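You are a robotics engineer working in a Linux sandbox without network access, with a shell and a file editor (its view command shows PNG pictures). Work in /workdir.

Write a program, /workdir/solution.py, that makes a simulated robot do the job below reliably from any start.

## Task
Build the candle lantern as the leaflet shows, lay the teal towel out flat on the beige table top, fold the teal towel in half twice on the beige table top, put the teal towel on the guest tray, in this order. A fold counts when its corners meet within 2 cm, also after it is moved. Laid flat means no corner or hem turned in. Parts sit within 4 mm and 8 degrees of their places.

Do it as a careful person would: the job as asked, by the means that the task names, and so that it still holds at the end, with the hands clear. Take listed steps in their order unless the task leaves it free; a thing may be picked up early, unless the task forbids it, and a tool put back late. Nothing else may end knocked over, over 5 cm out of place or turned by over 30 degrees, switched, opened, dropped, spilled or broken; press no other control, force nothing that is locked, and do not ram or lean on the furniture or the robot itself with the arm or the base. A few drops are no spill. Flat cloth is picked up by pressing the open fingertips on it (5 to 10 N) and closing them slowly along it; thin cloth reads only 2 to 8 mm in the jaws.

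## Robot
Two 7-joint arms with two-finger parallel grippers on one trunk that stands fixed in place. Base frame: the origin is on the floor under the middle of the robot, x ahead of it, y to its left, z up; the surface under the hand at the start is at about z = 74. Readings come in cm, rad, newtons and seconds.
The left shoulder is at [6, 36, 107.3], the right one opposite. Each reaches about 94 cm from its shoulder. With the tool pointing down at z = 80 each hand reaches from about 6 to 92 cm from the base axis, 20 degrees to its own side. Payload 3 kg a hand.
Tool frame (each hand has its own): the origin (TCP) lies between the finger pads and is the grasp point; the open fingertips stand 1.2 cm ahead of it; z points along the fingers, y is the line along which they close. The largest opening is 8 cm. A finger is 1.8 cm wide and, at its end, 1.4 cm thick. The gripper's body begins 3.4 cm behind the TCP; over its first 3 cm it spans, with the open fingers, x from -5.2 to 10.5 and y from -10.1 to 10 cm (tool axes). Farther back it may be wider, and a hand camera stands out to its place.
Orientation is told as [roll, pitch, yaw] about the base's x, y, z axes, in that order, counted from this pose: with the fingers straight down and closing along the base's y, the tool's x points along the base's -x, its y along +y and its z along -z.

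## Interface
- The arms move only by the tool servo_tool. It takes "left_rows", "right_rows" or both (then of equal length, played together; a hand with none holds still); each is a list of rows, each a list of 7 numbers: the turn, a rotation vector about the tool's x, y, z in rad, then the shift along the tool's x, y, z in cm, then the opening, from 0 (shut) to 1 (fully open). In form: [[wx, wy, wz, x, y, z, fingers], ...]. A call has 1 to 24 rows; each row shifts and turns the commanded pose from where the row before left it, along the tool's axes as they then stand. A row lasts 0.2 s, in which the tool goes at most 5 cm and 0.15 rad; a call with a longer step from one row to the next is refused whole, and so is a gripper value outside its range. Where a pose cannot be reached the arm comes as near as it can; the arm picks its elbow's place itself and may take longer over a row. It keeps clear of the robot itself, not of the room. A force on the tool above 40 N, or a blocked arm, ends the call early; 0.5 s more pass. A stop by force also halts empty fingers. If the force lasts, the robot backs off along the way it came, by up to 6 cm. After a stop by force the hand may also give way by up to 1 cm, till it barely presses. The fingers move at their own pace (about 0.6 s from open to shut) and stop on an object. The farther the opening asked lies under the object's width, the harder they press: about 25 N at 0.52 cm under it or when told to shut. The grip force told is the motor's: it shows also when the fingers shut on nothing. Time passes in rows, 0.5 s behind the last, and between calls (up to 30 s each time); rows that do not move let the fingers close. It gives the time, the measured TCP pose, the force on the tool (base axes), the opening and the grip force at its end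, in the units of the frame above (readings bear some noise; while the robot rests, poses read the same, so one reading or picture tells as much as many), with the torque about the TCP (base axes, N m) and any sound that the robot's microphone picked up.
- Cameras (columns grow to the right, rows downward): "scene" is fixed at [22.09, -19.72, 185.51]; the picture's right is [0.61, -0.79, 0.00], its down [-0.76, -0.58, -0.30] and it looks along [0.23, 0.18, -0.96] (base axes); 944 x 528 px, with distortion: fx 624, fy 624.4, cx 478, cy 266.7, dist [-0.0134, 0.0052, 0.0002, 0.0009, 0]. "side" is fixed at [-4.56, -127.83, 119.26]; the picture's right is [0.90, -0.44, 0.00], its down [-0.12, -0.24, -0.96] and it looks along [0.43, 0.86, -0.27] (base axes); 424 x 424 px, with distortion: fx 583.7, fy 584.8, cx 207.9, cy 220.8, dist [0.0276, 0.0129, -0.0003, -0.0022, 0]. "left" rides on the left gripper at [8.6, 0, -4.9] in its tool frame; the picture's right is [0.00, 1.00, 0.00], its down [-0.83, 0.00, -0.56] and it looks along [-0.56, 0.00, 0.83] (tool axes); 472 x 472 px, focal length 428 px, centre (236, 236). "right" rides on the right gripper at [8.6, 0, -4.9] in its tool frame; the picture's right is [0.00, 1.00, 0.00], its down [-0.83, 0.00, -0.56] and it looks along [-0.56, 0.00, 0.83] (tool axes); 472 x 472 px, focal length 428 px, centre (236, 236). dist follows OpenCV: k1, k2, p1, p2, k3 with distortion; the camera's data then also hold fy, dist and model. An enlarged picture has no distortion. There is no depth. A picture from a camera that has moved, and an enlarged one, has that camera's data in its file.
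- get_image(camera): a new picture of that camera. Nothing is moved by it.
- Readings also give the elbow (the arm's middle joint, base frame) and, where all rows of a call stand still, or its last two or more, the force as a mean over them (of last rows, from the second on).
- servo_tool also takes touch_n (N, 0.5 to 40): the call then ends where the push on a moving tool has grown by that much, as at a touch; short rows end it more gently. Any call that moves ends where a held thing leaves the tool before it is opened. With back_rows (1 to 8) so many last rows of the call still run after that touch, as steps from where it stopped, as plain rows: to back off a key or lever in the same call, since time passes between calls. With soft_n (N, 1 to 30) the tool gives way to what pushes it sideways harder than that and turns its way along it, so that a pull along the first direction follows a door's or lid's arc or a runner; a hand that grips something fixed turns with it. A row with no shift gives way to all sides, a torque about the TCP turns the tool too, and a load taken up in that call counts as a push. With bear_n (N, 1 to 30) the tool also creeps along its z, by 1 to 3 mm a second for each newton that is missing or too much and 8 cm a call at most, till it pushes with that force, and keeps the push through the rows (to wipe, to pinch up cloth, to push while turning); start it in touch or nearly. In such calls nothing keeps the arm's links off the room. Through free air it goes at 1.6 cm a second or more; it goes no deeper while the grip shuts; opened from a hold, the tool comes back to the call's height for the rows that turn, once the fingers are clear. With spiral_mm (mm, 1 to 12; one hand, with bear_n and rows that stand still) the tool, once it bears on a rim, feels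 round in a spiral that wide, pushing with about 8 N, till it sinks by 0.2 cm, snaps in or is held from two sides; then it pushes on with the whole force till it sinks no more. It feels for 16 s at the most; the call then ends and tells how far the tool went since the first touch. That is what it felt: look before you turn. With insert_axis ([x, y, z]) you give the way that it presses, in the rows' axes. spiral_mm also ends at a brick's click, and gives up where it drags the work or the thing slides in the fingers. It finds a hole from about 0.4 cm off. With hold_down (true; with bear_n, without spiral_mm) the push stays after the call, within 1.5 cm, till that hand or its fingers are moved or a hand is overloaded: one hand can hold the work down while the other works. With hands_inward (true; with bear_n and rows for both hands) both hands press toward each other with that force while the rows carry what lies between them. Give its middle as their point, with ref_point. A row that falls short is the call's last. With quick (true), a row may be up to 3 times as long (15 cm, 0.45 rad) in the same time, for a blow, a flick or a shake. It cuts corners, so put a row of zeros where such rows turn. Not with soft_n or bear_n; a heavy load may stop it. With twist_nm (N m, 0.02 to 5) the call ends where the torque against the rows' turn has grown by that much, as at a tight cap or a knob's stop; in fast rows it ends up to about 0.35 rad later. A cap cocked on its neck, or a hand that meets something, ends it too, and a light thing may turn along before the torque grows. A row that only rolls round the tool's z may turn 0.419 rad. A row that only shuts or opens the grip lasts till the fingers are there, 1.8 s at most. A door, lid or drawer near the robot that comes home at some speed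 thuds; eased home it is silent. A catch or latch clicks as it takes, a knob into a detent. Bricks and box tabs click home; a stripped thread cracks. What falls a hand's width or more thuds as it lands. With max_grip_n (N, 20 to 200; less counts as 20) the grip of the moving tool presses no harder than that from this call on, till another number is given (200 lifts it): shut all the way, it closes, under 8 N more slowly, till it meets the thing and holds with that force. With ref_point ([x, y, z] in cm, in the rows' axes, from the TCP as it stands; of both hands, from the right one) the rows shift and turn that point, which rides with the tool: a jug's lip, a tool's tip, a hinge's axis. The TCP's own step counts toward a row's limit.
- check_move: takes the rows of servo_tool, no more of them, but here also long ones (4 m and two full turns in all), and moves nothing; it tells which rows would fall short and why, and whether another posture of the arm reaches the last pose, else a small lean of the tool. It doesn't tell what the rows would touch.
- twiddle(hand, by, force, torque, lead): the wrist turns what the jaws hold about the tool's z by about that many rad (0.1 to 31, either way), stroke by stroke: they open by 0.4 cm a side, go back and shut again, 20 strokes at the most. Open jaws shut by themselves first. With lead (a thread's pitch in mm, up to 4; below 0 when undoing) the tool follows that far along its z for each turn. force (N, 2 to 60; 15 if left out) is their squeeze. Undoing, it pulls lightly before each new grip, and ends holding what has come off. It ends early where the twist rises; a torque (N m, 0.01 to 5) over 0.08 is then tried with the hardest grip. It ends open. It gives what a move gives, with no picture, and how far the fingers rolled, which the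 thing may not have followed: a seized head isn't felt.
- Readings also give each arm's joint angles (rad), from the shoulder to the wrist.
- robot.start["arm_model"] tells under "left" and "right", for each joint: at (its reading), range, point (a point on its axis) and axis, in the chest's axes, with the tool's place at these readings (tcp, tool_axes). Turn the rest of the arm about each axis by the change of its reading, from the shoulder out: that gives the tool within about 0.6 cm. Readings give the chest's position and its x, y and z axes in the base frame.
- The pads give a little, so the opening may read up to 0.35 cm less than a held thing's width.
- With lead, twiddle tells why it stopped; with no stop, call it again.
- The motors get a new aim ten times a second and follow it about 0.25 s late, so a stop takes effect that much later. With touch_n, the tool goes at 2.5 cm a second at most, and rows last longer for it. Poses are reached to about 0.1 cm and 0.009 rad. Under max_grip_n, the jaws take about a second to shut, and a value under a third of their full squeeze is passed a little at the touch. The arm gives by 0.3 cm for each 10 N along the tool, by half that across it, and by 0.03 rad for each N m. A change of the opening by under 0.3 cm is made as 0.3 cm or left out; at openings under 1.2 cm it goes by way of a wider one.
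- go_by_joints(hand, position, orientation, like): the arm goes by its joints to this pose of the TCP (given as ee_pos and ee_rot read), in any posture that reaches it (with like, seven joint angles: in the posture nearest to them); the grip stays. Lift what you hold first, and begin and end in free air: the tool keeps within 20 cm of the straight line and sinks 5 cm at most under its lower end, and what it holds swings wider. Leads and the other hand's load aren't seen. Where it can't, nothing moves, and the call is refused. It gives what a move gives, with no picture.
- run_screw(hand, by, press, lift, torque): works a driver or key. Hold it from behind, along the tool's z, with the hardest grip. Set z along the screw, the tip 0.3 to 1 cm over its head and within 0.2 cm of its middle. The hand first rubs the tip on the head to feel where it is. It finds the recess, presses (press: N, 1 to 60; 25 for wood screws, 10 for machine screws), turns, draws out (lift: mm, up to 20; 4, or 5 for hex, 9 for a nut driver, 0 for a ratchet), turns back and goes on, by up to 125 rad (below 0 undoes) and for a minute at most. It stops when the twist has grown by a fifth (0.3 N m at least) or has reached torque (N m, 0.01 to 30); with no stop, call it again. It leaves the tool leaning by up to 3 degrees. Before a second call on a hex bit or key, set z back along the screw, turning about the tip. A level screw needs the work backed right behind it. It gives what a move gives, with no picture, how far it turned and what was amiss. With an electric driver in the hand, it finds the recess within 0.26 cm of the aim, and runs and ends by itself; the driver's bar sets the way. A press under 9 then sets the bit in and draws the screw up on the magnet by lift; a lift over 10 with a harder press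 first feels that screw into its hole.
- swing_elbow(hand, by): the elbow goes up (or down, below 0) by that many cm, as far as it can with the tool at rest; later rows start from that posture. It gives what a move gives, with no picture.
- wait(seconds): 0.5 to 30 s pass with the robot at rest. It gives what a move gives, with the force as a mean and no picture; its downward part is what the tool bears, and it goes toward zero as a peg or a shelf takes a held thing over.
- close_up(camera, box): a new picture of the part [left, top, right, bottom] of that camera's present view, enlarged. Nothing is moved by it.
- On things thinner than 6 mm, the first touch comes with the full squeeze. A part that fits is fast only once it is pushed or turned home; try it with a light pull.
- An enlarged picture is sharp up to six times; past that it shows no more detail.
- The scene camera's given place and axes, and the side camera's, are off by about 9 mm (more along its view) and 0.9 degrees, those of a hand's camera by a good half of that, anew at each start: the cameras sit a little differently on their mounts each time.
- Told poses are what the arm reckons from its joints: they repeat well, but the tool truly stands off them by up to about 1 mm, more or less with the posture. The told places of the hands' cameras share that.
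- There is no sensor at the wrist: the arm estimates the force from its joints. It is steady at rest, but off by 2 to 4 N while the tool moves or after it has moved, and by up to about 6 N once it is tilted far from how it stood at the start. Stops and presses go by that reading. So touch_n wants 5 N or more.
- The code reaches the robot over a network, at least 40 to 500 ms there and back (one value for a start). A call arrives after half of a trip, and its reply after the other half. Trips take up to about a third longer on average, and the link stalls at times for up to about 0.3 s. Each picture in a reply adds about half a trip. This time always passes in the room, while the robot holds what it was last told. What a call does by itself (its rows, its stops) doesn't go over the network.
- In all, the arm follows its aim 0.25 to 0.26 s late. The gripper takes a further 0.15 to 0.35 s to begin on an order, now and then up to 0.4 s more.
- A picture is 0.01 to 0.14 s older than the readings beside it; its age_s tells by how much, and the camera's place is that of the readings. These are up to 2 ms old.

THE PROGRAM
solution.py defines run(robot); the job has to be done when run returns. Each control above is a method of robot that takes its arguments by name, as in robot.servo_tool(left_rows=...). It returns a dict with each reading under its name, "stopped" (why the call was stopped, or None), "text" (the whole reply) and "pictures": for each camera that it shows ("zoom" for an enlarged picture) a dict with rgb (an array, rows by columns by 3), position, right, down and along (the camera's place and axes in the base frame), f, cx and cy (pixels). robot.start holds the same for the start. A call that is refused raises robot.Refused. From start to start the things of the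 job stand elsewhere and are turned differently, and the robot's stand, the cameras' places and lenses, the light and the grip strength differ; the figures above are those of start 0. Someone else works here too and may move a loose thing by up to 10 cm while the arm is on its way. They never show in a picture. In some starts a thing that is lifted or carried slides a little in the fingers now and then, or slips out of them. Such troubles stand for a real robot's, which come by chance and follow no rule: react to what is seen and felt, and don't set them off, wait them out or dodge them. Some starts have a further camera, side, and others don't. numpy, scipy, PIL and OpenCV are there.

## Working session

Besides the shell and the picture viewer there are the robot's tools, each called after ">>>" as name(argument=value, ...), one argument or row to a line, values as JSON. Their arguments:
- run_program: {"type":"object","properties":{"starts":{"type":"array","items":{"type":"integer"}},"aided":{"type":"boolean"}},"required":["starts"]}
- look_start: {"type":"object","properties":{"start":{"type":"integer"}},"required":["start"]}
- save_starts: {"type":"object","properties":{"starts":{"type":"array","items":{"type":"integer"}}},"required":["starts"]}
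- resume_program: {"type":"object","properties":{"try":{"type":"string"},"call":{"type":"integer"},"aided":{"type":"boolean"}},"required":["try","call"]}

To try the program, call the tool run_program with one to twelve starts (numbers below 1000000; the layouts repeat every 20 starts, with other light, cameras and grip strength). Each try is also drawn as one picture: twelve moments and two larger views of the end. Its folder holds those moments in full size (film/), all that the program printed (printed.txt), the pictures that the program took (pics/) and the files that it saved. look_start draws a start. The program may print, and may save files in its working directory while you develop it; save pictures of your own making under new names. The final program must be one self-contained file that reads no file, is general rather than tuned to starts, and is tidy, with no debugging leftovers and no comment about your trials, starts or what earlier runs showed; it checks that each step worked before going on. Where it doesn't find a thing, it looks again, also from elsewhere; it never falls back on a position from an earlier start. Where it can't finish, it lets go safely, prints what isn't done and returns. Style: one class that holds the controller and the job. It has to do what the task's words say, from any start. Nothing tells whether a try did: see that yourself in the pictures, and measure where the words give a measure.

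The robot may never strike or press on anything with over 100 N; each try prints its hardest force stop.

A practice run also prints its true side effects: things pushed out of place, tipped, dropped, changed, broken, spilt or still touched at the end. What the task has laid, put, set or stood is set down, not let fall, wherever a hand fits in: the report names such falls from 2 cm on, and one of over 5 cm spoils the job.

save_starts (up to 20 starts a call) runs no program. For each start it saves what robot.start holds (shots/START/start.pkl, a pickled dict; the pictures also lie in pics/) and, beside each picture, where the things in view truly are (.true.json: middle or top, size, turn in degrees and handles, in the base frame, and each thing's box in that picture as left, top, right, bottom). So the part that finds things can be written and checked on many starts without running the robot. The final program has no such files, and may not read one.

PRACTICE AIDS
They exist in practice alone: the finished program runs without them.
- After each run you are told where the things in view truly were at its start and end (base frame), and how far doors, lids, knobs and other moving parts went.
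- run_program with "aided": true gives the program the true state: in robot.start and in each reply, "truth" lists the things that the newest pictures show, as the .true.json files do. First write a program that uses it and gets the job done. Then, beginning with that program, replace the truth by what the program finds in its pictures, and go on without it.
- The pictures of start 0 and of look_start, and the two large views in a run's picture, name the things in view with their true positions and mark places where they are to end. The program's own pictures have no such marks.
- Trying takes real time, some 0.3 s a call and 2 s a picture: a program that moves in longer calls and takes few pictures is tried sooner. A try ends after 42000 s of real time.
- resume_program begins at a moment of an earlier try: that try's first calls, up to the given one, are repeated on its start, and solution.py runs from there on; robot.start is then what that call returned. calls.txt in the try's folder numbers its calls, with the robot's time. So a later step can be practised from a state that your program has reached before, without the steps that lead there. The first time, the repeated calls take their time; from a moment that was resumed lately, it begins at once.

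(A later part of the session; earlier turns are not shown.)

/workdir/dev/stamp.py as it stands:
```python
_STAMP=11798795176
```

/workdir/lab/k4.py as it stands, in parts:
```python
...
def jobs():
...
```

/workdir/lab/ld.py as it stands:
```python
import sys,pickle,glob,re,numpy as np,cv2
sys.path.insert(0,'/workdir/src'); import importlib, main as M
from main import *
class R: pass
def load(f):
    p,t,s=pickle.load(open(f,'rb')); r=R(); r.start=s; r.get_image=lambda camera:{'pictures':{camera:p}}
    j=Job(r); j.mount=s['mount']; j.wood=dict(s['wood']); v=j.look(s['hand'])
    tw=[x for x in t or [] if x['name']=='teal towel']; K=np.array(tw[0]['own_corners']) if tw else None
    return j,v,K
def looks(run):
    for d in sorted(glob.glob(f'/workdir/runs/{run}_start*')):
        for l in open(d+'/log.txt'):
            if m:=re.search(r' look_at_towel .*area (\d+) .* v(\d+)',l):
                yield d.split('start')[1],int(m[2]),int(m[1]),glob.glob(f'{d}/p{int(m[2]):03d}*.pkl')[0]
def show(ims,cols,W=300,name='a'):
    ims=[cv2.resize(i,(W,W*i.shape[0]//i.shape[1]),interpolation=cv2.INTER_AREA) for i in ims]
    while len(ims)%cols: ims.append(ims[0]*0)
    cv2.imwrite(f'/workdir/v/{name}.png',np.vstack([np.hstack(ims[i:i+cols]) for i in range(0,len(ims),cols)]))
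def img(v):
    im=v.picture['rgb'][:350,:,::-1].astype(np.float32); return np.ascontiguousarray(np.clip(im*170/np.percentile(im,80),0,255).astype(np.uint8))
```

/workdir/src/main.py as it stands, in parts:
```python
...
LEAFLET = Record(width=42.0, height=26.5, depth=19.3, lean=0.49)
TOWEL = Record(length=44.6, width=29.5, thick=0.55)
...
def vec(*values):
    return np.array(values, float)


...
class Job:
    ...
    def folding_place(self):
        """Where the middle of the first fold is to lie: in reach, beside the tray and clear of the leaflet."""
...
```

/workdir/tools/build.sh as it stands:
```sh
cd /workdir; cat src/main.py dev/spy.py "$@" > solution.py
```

```bash
cd /workdir && ls runs | tail -30 && ls runs/045_start159 && cat lab/k4.py | head -60 && cat dev/b5.py
```

```text
043_start107
043_start110
043_start113
043_start114
043_start115
043_start119
044_start120
044_start122
044_start123
044_start124
044_start126
044_start128
044_start129
044_start131
044_start133
044_start134
044_start135
044_start138
045_start141
045_start142
045_start143
045_start144
045_start145
045_start147
045_start148
045_start151
045_start153
045_start154
045_start156
045_start159
arm.txt
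calls.txt
film
film.png
log.txt
p001_find_tray_r.pkl
p002_survey_l.pkl
p003_part_views_l.pkl
p004_part_views_l.pkl
p005_part_views_l.pkl
p006_part_views_l.pkl
p007_survey_r.pkl
p008_survey_r.pkl
p009_survey_r.pkl
p010_survey_r.pkl
p011_survey_r.pkl
p012_survey_r.pkl
p013_find_tray_r.pkl
p014_survey_l.pkl
p015_survey_l.pkl
p016_survey_l.pkl
p017_survey_l.pkl
p018_look_at_towel_r.pkl
p019_sight_ring_l.pkl
p020_sight_ring_l.pkl
p021_pick_l.pkl
p022_sight_ring_r.pkl
p023_pick_r.pkl
p024_pick_r.pkl
p025_sight_ring_r.pkl
p026_sight_ring_r.pkl
p027_sight_ring_l.pkl
p028_sight_ring_l.pkl
p029_pick_l.pkl
p030_sight_ring_r.pkl
p031_pick_r.pkl
p032_pick_r.pkl
p033_sight_ring_r.pkl
p034_sight_ring_r.pkl
p035_sight_ring_l.pkl
p036_sight_ring_l.pkl
p037_pick_l.pkl
p038_sight_ring_r.pkl
p039_pick_r.pkl
p040_pick_r.pkl
p041_sight_ring_r.pkl
p042_sight_ring_r.pkl
p043_look_at_towel_r.pkl
p044_take_tip_r.pkl
p045_trail_l.pkl
p046_trail_l.pkl
p047_take_tip_l.pkl
p048_trail_r.pkl
p049_trail_r.pkl
p050_take_tip_r.pkl
p051_look_at_towel_r.pkl
p052_look_at_towel_r.pkl
p053_look_at_towel_r.pkl
p054_look_at_towel_r.pkl
p055_take_tip_r.pkl
p056_trail_l.pkl
p057_trail_l.pkl
p058_take_tip_l.pkl
p059_trail_r.pkl
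p060_take_tip_r.pkl
p061_look_at_towel_r.pkl
p062_look_at_towel_r.pkl
p063_look_at_towel_r.pkl
p064_look_at_towel_r.pkl
p065_look_at_towel_r.pkl
p066_take_tip_r.pkl
p067_look_at_towel_r.pkl
p068_take_tip_l.pkl
p069_trail_r.pkl
p070_trail_r.pkl
p071_trail_r.pkl
p072_take_tip_r.pkl
p073_trail_l.pkl
p074_trail_l.pkl
p075_take_tip_l.pkl
p076_look_at_towel_r.pkl
p077_look_at_towel_r.pkl
p078_look_at_towel_r.pkl
p079_look_at_towel_r.pkl
pics
printed.txt
solution.py
from ld import *
def jobs():
    seen={}
    for d in sorted(glob.glob('/workdir/runs/04[1-4]_start*')):
        n=int(d.split('start')[1])%20; s=open(d+'/log.txt').read()
        try:
            tr=re.findall(r'find_tray .*middle=\[(\S+) (\S+)\].*axis=\[(\S+) (\S+)\]',s)[-1]; e=re.findall(r'near (\S+) wall (\S+)',s)[-1]; lf=re.findall(r'foot=\[(\S+) (\S+)\] back=\[(\S+) (\S+)\]',s)[-1]
        except IndexError: continue
        j=Job.__new__(Job); tr=list(map(float,tr)); lf=list(map(float,lf)); j.tray=Record(middle=vec(*tr[:2]),axis=vec(*tr[2:])); j.near,j.wall=map(float,e); j.leaflet=Record(foot=vec(*lf[:2]),back=vec(*lf[2:])); j.places={}; j.pocket=above(j.tray.middle+13.5*j.tray.axis,1.55); seen[n]=j
    return dict(sorted(seen.items()))
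if __name__=='__main__':
  for n,j in jobs().items():
    x,y=j.folding_place(); out=[]
    for roll in(-.1,-.25,-.4):
        out.append(' '.join(f"{max(j.strain('left',above((x+11.55,y+b),h),tilted(attitude(-.05,p),vec(0,1),max(roll,-m))) for b,h,m in((15,19.9,1.2),(10,13.3,1),(5,7.5,.7),(2,4.6,.35),(0,3,.2))):.1f}" for p in(.05,.15,.25)))
    print(n,f'near {j.near:.0f} place {x} {y:.1f} bench {j.bench.middle:.1f} |',' | '.join(out))
import os, random, json
_CAP=2500; _REAL=6500; _T0=_time.time()
_R=random.Random(os.urandom(8))
_O=[0,1,2,3]
_pl=Job.play
def _play(j,*a,**k):
    if _time.time()-_T0>_REAL: raise TimeoutError('real cap')
    return _pl(j,*a,**k)
Job.play=_play
def _K(j): return np.array(j.robot.truth.get('teal towel',{}).get('own_corners',np.zeros((4,3))))-[0,0,74]
def _L(j): return _K(j)[_O]
def _rec(j,tag,**k): print('DATA',json.dumps(dict(tag=tag,t=j.state['t'],v=j.robot.n,K=_K(j).round(2).tolist(),O=[int(o) for o in _O],top=round(j.robot.truth.get('teal towel',{}).get('top_z',74)-74,2),**k)),flush=True)
for _n in('square_up','fallen_spots'): _wrap(_n)
_wrap('fit_fallen',lambda j,s,v,n,*a:_tp(s,n)); _wrap('stand_up',lambda j,s,n,*a:_tp(s,n),True); _wrap('grasp',lambda j,s,h,n,*a:_tp(s,n)+str(j.state[h+'_ee_rot'])+str(j.state[h+'_joint angles']),True)
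def _after(name,fn):
    old=getattr(Job,name)
    def w(j,*a,**k): return fn(j,old,*a,**k)
    setattr(Job,name,w)
def _ff(j,old,towel):
    R=_R; TUNE.__dict__.update(psi=R.uniform(-.07,.01),near=R.uniform(.28,.5),far=R.uniform(.22,.4),end=R.uniform(5.0,5.25),extra=R.uniform(0,.45),drift=R.uniform(0,.7))
    K=_K(j); o=np.argsort(K[:,1]); b=sorted(o[:2],key=lambda i:K[i,0]); t=sorted(o[2:],key=lambda i:K[i,0]); _O[:]=[b[0],t[0],t[1],b[1]]
    _rec(j,'flat',**{k:round(v,2) for k,v in vars(TUNE).items()})
    try: return old(j,towel)
    finally: _rec(j,'half')
_after('first_fold',_ff)
def _ch(j,old,hands,*a):
    if j.robot.stack[-1:]==['first_fold']: _rec(j,'hang')
    return old(j,hands,*a)
_after('check_hold',_ch)
_B=[0]
def _pi(j,old,*a,**k):
    r=old(j,*a,**k); _B[0]=_L(j); return r
_after('pinch',_pi)
def _tg(j,old,c,ways,floor,skim):
    R=_R; skim=R.uniform(1.85,2.2); P=dict(slant=R.choice([0,.06]),m=R.choice([2.6,3.3]),drop=R.choice([3.7,4.4]),pull=R.choice([1.5,2.1]),press=int(R.random()<.2),lift=R.choice([2.2,3.0])); TUNE.__dict__.update(P); A=_L(j)
    try: g=old(j,c,ways,floor,skim)
    finally: TUNE.press=0
    _rec(j,'tug',skim=round(skim,2),**P,g=g,floor=floor,u=ways[0].round(3).tolist(),lag=c.lag.round(2).tolist(),A=A.round(2).tolist(),B=_B[0].round(2).tolist()); return g
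_after('tug',_tg)
def _lc(j,old,tip,ways,floor):
    c=old(j,tip,ways,floor); _rec(j,'meas',floor=floor,u=ways[0].round(3).tolist(),tip=tip.round(2).tolist(),outer=c.outer.round(2).tolist(),top4=c.top.round(2).tolist(),spread=round(c.spread,2)); return c
_after('look_at_corners',_lc)
def _sq(j,old,spot,way,floor,aim):
    _rec(j,'tray' if floor else 'packet')
    return old(j,spot,way,floor,1.1 if floor or _R.random()<.6 else aim)
_after('square_up',_sq)
def _job(j):
    try: j.build_lantern()
    except RuntimeError as e: print('LANTERN FAILED',e); j.let_go()
    for _ in range(2):
        j.serve_towel(); _rec(j,'done')
        if _time.time()-_T0>_REAL-1100: break
```

```bash
cd /workdir && cat dev/spy.py && cat tools/go.sh && ls tools lab
```

```text
# ---------------- development logging ----------------
import sys as _sys, pickle as _pickle, traceback as _tb, time as _time
_CAP=620
def _f(x,n=2):
    if isinstance(x,(float,np.floating)): return f'{x:.{n}f}'
    if isinstance(x,np.ndarray): return '['+' '.join(_f(float(v),n) for v in x.ravel())+']' if x.size<=8 else '#'
    if isinstance(x,Record):
        if hasattr(x,'picture'): return f'v{x.n}'
        if hasattr(x,'area'): return f'towel(area {x.area:.0f} {x.box.length:.1f}x{x.box.width:.1f} at {_f(x.box.middle,1)} ax {_f(x.box.axis)} {"" if x.whole else "CUT "}tips '+' '.join(f'{_f(t.point,0)}{t.angle:.0f}' for t in x.tips[:7])+')'
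        return '('+' '.join(f'{k}={_f(v,n)}' for k,v in vars(x).items() if k not in('axes','grips','tips','view'))+')'
    if isinstance(x,dict): return '{'+' '.join(f'{str(k)[:3]}:{_f(v,n)}' for k,v in x.items())+'}'
    if isinstance(x,(list,tuple)): return '('+' '.join(_f(v,n) for v in x[:8])+')'
    return str(x)
class _Spy:
    def __init__(s,r):
        s.r=r; s.start=r.start; s.Refused=r.Refused; s.truth={}; s.n=0; s.calls=0; s.take(r.start); s.stack=[]; s.job=None; s.arm=open('arm.txt','w')
    def take(s,x):
        for t in x.get('truth') or []: s.truth[t['name']+('_top' if 'top' in t else '')]=t
    def __getattr__(s,name):
        def call(**k):
            if s.job.state['t']>_CAP: raise TimeoutError('cap')
            s.calls+=1; x=getattr(s.r,name)(**k); s.take(x)
            if 'left_elbow' in x: print(s.calls,x['t'],s.stack[-1:],*[x[h+q] for h in HANDS for q in('_ee_pos','_elbow','_wrist_force','_finger_gap')],x['left_joint angles'],file=s.arm,flush=True)
            if name=='get_image':
                s.n+=1; p=dict(x['pictures'][k['camera']]); tag=s.stack[-2] if len(s.stack)>1 else 'x'
                _pickle.dump((p,x.get('truth'),{**{a:b for a,b in s.job.state.items() if a not in('pictures','truth','arm_model')},'hand':k['camera'],'mount':dict(s.job.mount),'wood':dict(s.job.wood)}),open(f'p{s.n:03d}_{tag}_{k["camera"][0]}.pkl','wb'))
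            elif x.get('stopped') and 'as was asked' not in x['stopped']: print(f'   !! #{s.calls} {x["stopped"][:110]}')
            return x
        return call
def _tw(spy):
    t=spy.truth.get('teal towel',{}); K=np.array(t.get('own_corners') or [])
    if not len(K): return ''
    return ' '.join(_f(k-[0,0,74],1) for k in K)+f" open {t.get('lies_open')}"
def _wrap(name,truth=None,pose=False):
    fn=getattr(Job,name)
    def w(self,*a,**k):
        spy=self.robot; spy.stack.append(name); out='?'
        try:
            r=fn(self,*a,**k); out=_f(r); 
            if name=='look': r.n=spy.n
            return r
        except RuntimeError as e: out='RAISED '+str(e)[:60]; raise
        finally:
            spy.stack.pop()
            if name!='look':
                st=self.state; ex=truth(self,spy,*a) if truth else ''
                if pose: ex+=' | '+' '.join(f"{h[0].upper()}{_f(np.array(st[h+'_ee_pos']),1)} g{st[h+'_finger_gap']} f{_f(np.array(st[h+'_wrist_force']),0)}" for h in HANDS if self.at(h)[2]<110 or self.held[h])
                print(f"{st['t']:.0f}s #{spy.calls} {' '*len(spy.stack)}{name} {' '.join(_f(x,1) for x in a if isinstance(x,(str,float)) or hasattr(x,'picture'))} -> {out} {ex}",flush=True)
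    setattr(Job,name,w)
_N={'cup':'brass candle cup','candle':'votive candle','chimney':'amber glass chimney'}
def _tp(spy,n):
    t=spy.truth.get(_N.get(n,n)); return f"T{t['centre']} tilt {t.get('tilt')} yaw {t.get('yaw')}" if t else ''
_fl=Job.look
def _look(self,hand):
    spy=self.robot; spy.stack.append('look'); v=_fl(self,hand); spy.stack.pop(); v.n=spy.n; return v
Job.look=_look
_wrap('find_tray',lambda j,s:_f(j.tray)+_tp(s,'guest tray'))
_wrap('find_edges',lambda j,s,v:f"near {j.near:.1f} wall {j.wall:.1f} T{s.truth.get('beige table top_top',{}).get('top')}")
_wrap('find_leaflet',lambda j,s,*v:_f(j.leaflet)+_tp(s,'leaflet'))
_wrap('find_parts',lambda j,s,n,v:' '.join(_tp(s,k).split(' tilt')[0] for k in n))
_wrap('calibrate',lambda j,s,h,*a:_f(j.mount[h],3))
_wrap('foot_offset'); _wrap('sight_ring'); _wrap('search'); _wrap('free_spot'); _wrap('part_views'); _wrap('survey')
_wrap('pick',lambda j,s,h,n:_tp(s,n),True); _wrap('set_down',None,True); _wrap('insert',lambda j,s,n,b:_tp(s,n)+_tp(s,'guest tray'),True)
_wrap('look_at_towel',lambda j,s,*a:f'v{s.n} T '+_tw(s)); _wrap('pinch',lambda j,s,*a:_tw(s),True); _wrap('take_tip'); _wrap('stretch',None,True); _wrap('spread',lambda j,s,*a:_tw(s),True); _wrap('turn_out',lambda j,s,*a:_tw(s),True); _wrap('release',lambda j,s,*a:_tw(s),True); _wrap('raise_elbow',lambda j,s:str(j.state['left_elbow']))
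for _n in('trail','long_edge','lies_flat','spread_by_diagonal','spread_by_edge','first_fold','second_fold','put_on_tray','let_go','seated'): _wrap(_n)
_fg=Job.fingers
def _fingers(self,hands,op,**o):
    p=self.at('right').copy(); r=_fg(self,hands,op,**o)
    if 'spiral_mm' in o: print('   SPIRAL from',_f(p),'by',_f(self.at('right')-p))
    return r
Job.fingers=_fingers
_mv=Job.move
def _move(self,paths,*a,**o):
    r=_mv(self,paths,*a,**o)
    for h,p in paths.items():
        g=[w[0] for w in p if len(w) and w[0] is not None]
        if g and 'touch_n' not in o and np.linalg.norm(g[-1]-self.at(h))>1: print('   SHORT',h,self.robot.stack[-1:],_f(g[-1],1),_f(self.at(h),1),self.state[h+'_joint angles'])
    if self.state['left_elbow'][1]>(self.wall or 60)-9: print('   ELBOW',self.state['left_elbow'])
    return r
Job.move=_move
_LAY={61.33:0,64.05:1,62.8:2,56.39:3,51.23:4,55.45:5,56.58:6,61.77:7,47.97:8,50.57:9,60.44:10,56.5:11,63.5:12,52.71:13,64.25:14,55.01:15,53.52:16,52.31:17,56.28:18,60.8:19}
def _layout(j): return _LAY.get(j.robot.start['left_ee_pos'][0],-1)
def _job(j): j.run()
def run(robot):
    out=_sys.stdout; _sys.stdout=open('log.txt','w'); spy=_Spy(robot); j=spy.job=Job(spy); t0=_time.time()
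    try: _job(j)
    except Exception: _tb.print_exc(file=_sys.stdout)
    print('END',j.state['t'],'real',int(_time.time()-t0)); _sys.stdout.close(); _sys.stdout=out
# go.sh "layout stage" files... : mock, then build with a fresh stamp
cd /workdir; M=$1; shift
echo "_STAMP=$(date +%s)" > dev/stamp.py; sh tools/build.sh dev/stamp.py "$@" && python3 tools/mock.py $M; grep -A12 Traceback /tmp/mock/log.txt; tail -2 /tmp/mock/log.txt | cut -c1-160
echo "_STAMP=1$(date +%s)" > dev/stamp.py; sh tools/build.sh dev/stamp.py "$@"
lab:
c1.py
c2.py
c3.py
c4.py
c5.py
fp.py
g1.py
h1.py
heap.pkl
k1.py
k2.py
k3.py
k4.py
k5.py
k6.py
ld.py
p1.py
s1.py
s2.py
t1.py
t2.py
t3.py
t4.py
tips.pkl
y1.py
y2.py
y3.py

tools:
build.sh
dd.py
ed.py
f1.py
f2.py
f3.py
fd.py
go.sh
lg.py
lt.py
mock.py
mont.py
pk.py
sm.py
st.py
tg.py
tg43.py
tg5.py
tl.py
```

```bash
cd /workdir/lab && cat > k7.py <<'E'
from k4 import *
for n,j in jobs().items():
    x,y=j.folding_place(); foot,back=j.leaflet.foot,j.leaflet.back
    def far(x,y):
        sides = np.clip(y + vec(-2, 24) - foot[1], -LEAFLET.width / 2, LEAFLET.width / 2)
        return np.min(foot[0] - sides * back[1] / back[0]) - x - TOWEL.width / 2
    y0=max(j.tray.middle[1]+24.5,-9.5)
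    print(n,f'near {j.near:.1f} wall {j.wall:.0f} tray {j.tray.middle.round(1)} foot {foot.round(1)} back {back.round(2)} place {x} {y:.1f} far {far(x,y):.1f} spare {x-14.75-j.near:.1f} | at y0={y0:.1f} far {far(x,y0):.1f} ymin {j.tray.middle[1]+24.5:.1f} far {far(x,j.tray.middle[1]+24.5):.1f}')
E
python3 k7.py; grep -n "second_fold\|first_fold\|!!\|ELBOW\|raise_elbow" ../runs/045_start159/log.txt | cut -c1-200 | head -30
```

```text
0 near 28.4 wall 51 tray [ 50.1 -48.4] foot [74.8  0.8] back [ 1.   -0.03] place 51.0 -9.4 far 8.7 spare 7.9 | at y0=-9.5 far 8.7 ymin -23.9 far 8.4
1 near 28.8 wall 57 tray [ 50.  -43.5] foot [71.6  7.6] back [0.97 0.23] place 47.5 -9.5 far 7.7 spare 3.9 | at y0=-9.5 far 7.7 ymin -19.0 far 10.0
2 near 23.0 wall 62 tray [ 45.1 -38.6] foot [66.   8.8] back [ 0.98 -0.21] place 41.5 0.4 far 7.5 spare 3.8 | at y0=-9.5 far 5.4 ymin -14.1 far 5.2
3 near 38.4 wall 56 tray [ 60.  -43.5] foot [76.4  3.6] back [ 1.   -0.03] place 53.5 -9.5 far 7.7 spare 0.4 | at y0=-9.5 far 7.7 ymin -19.0 far 7.5
4 near 23.8 wall 67 tray [ 45.  -33.3] foot [69.2 25.6] back [ 0.99 -0.1 ] place 44.5 -8.8 far 7.8 spare 5.9 | at y0=-8.8 far 7.8 ymin -8.8 far 7.8
5 near 37.4 wall 62 tray [ 60.2 -38.6] foot [80.4 -3.2] back [ 1.   -0.03] place 55.5 -9.5 far 9.9 spare 3.4 | at y0=-9.5 far 9.9 ymin -14.0 far 9.8
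6 near 38.2 wall 62 tray [ 60.3 -38.5] foot [79.2 11.2] back [0.98 0.21] place 56.0 -9.0 far 7.6 spare 3.0 | at y0=-9.5 far 7.7 ymin -14.0 far 8.7
7 near 33.4 wall 61 tray [ 55.  -38.4] foot [78.  -4.8] back [ 1.   -0.05] place 51.5 -9.4 far 11.4 spare 3.4 | at y0=-9.5 far 11.4 ymin -13.9 far 11.2
8 near 23.4 wall 66 tray [ 45.  -33.4] foot [68.   8.8] back [ 0.98 -0.21] place 41.5 -8.9 far 7.5 spare 3.4 | at y0=-8.9 far 7.5 ymin -8.9 far 7.5
9 near 33.2 wall 56 tray [ 54.9 -43.9] foot [70.8 -1.6] back [ 1.   -0.03] place 48.0 -9.4 far 7.8 spare 0.0 | at y0=-9.5 far 7.8 ymin -19.4 far 7.5
10 near 33.2 wall 52 tray [ 55.  -48.4] foot [74.8 -2.8] back [1.   0.05] place 51.5 -9.4 far 7.7 spare 3.5 | at y0=-9.5 far 7.7 ymin -23.9 far 8.4
11 near 34.2 wall 66 tray [ 55.1 -33.4] foot [78.8  4.4] back [1.   0.05] place 52.5 -8.9 far 11.0 spare 3.5 | at y0=-8.9 far 11.0 ymin -8.9 far 11.0
12 near 33.2 wall 61 tray [ 55.1 -38.5] foot [76.8 -8. ] back [0.99 0.1 ] place 51.5 -9.5 far 8.4 spare 3.5 | at y0=-9.5 far 8.4 ymin -14.0 far 8.7
13 near 42.6 wall 66 tray [ 65.  -33.8] foot [80.8  4.4] back [1.   0.03] place 58.0 -6.3 far 7.7 spare 0.6 | at y0=-9.3 far 7.7 ymin -9.3 far 7.7
14 near 41.6 wall 51 tray [ 65.2 -48.3] foot [ 86.8 -10. ] back [ 1.   -0.03] place 59.5 -3.8 far 12.7 spare 3.1 | at y0=-9.5 far 12.5 ymin -23.8 far 12.1
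15 near 38.2 wall 65 tray [ 59.9 -33.5] foot [81.6 -1.6] back [ 0.99 -0.1 ] place 56.5 -8.0 far 9.5 spare 3.5 | at y0=-9.0 far 9.4 ymin -9.0 far 9.4
16 near 32.2 wall 62 tray [ 55.1 -38.5] foot [77.2 13.6] back [0.99 0.13] place 51.0 -9.5 far 11.3 spare 4.0 | at y0=-9.5 far 11.3 ymin -14.0 far 11.9
18 near 38.2 wall 51 tray [ 59.8 -48.8] foot [84.  -3.6] back [1.   0.08] place 56.5 -8.3 far 11.2 spare 3.5 | at y0=-9.5 far 11.3 ymin -24.3 far 12.5
19 near 28.0 wall 55 tray [ 49.8 -43.3] foot [68.   1.2] back [ 0.98 -0.21] place 45.0 -0.3 far 7.5 spare 2.2 | at y0=-9.5 far 5.5 ymin -18.8 far 3.8
87:451s #230 first_fold  -> towel(area 666 30.4x23.3 at [45.7 10.8] ax [-1.00 0.02] tips [31 -0]104 [60 -1]104 [31 22]115 [61 21]117) 
90:   !! #236 stopped in row 1 (left hand): the arm was blocked (forearm on something outside); the commanded pose is now th
91:466s #236 second_fold  -> RAISED stopped in row 1 (left hand): the arm was blocked (forearm o 
93:469s #238  raise_elbow  -> None [30.31, 36.79, 129.2]
102:   !! #271 stopped in row 5 (left hand): the force on the tool passed its limit at 40 N (the readings are from after the 
103:   !! #272 stopped in row 10 (left hand): the held thing left the tool; the commanded pose is now the measured one
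129:699s #330   raise_elbow  -> None [21.01, 34.69, 136.3]
144:755s #351 first_fold  -> towel(area 670 30.2x23.1 at [45.7 10.7] ax [-1.00 0.01] tips [31 22]108 [60 -1]108 [31 -0]115 [61 21]116) 
147:   !! #357 stopped in row 2 (left hand): the arm was blocked; the commanded pose is now the measured one
148:771s #357 second_fold  -> RAISED stopped in row 2 (left hand): the arm was blocked; the comma 
150:774s #359  raise_elbow  -> None [30.2, 36.11, 129.19]
158:   !! #378 stopped in row 14 (right hand): the held thing left the tool; the commanded pose is now the measured one
205:1116s #490 first_fold  -> towel(area 658 30.4x23.1 at [45.6 10.6] ax [-1.00 0.01] tips [31 1]86 [61 -1]101 [61 21]106 [31 22]109) 
208:   !! #496 stopped in row 1 (left hand): the arm was blocked; the commanded pose is now the measured one
209:1132s #496 second_fold  -> RAISED stopped in row 1 (left hand): the arm was blocked; the comma 
214:    self.put_on_tray(self.second_fold(self.first_fold(towel)))
218:  File "solution.py", line 1231, in second_fold
```

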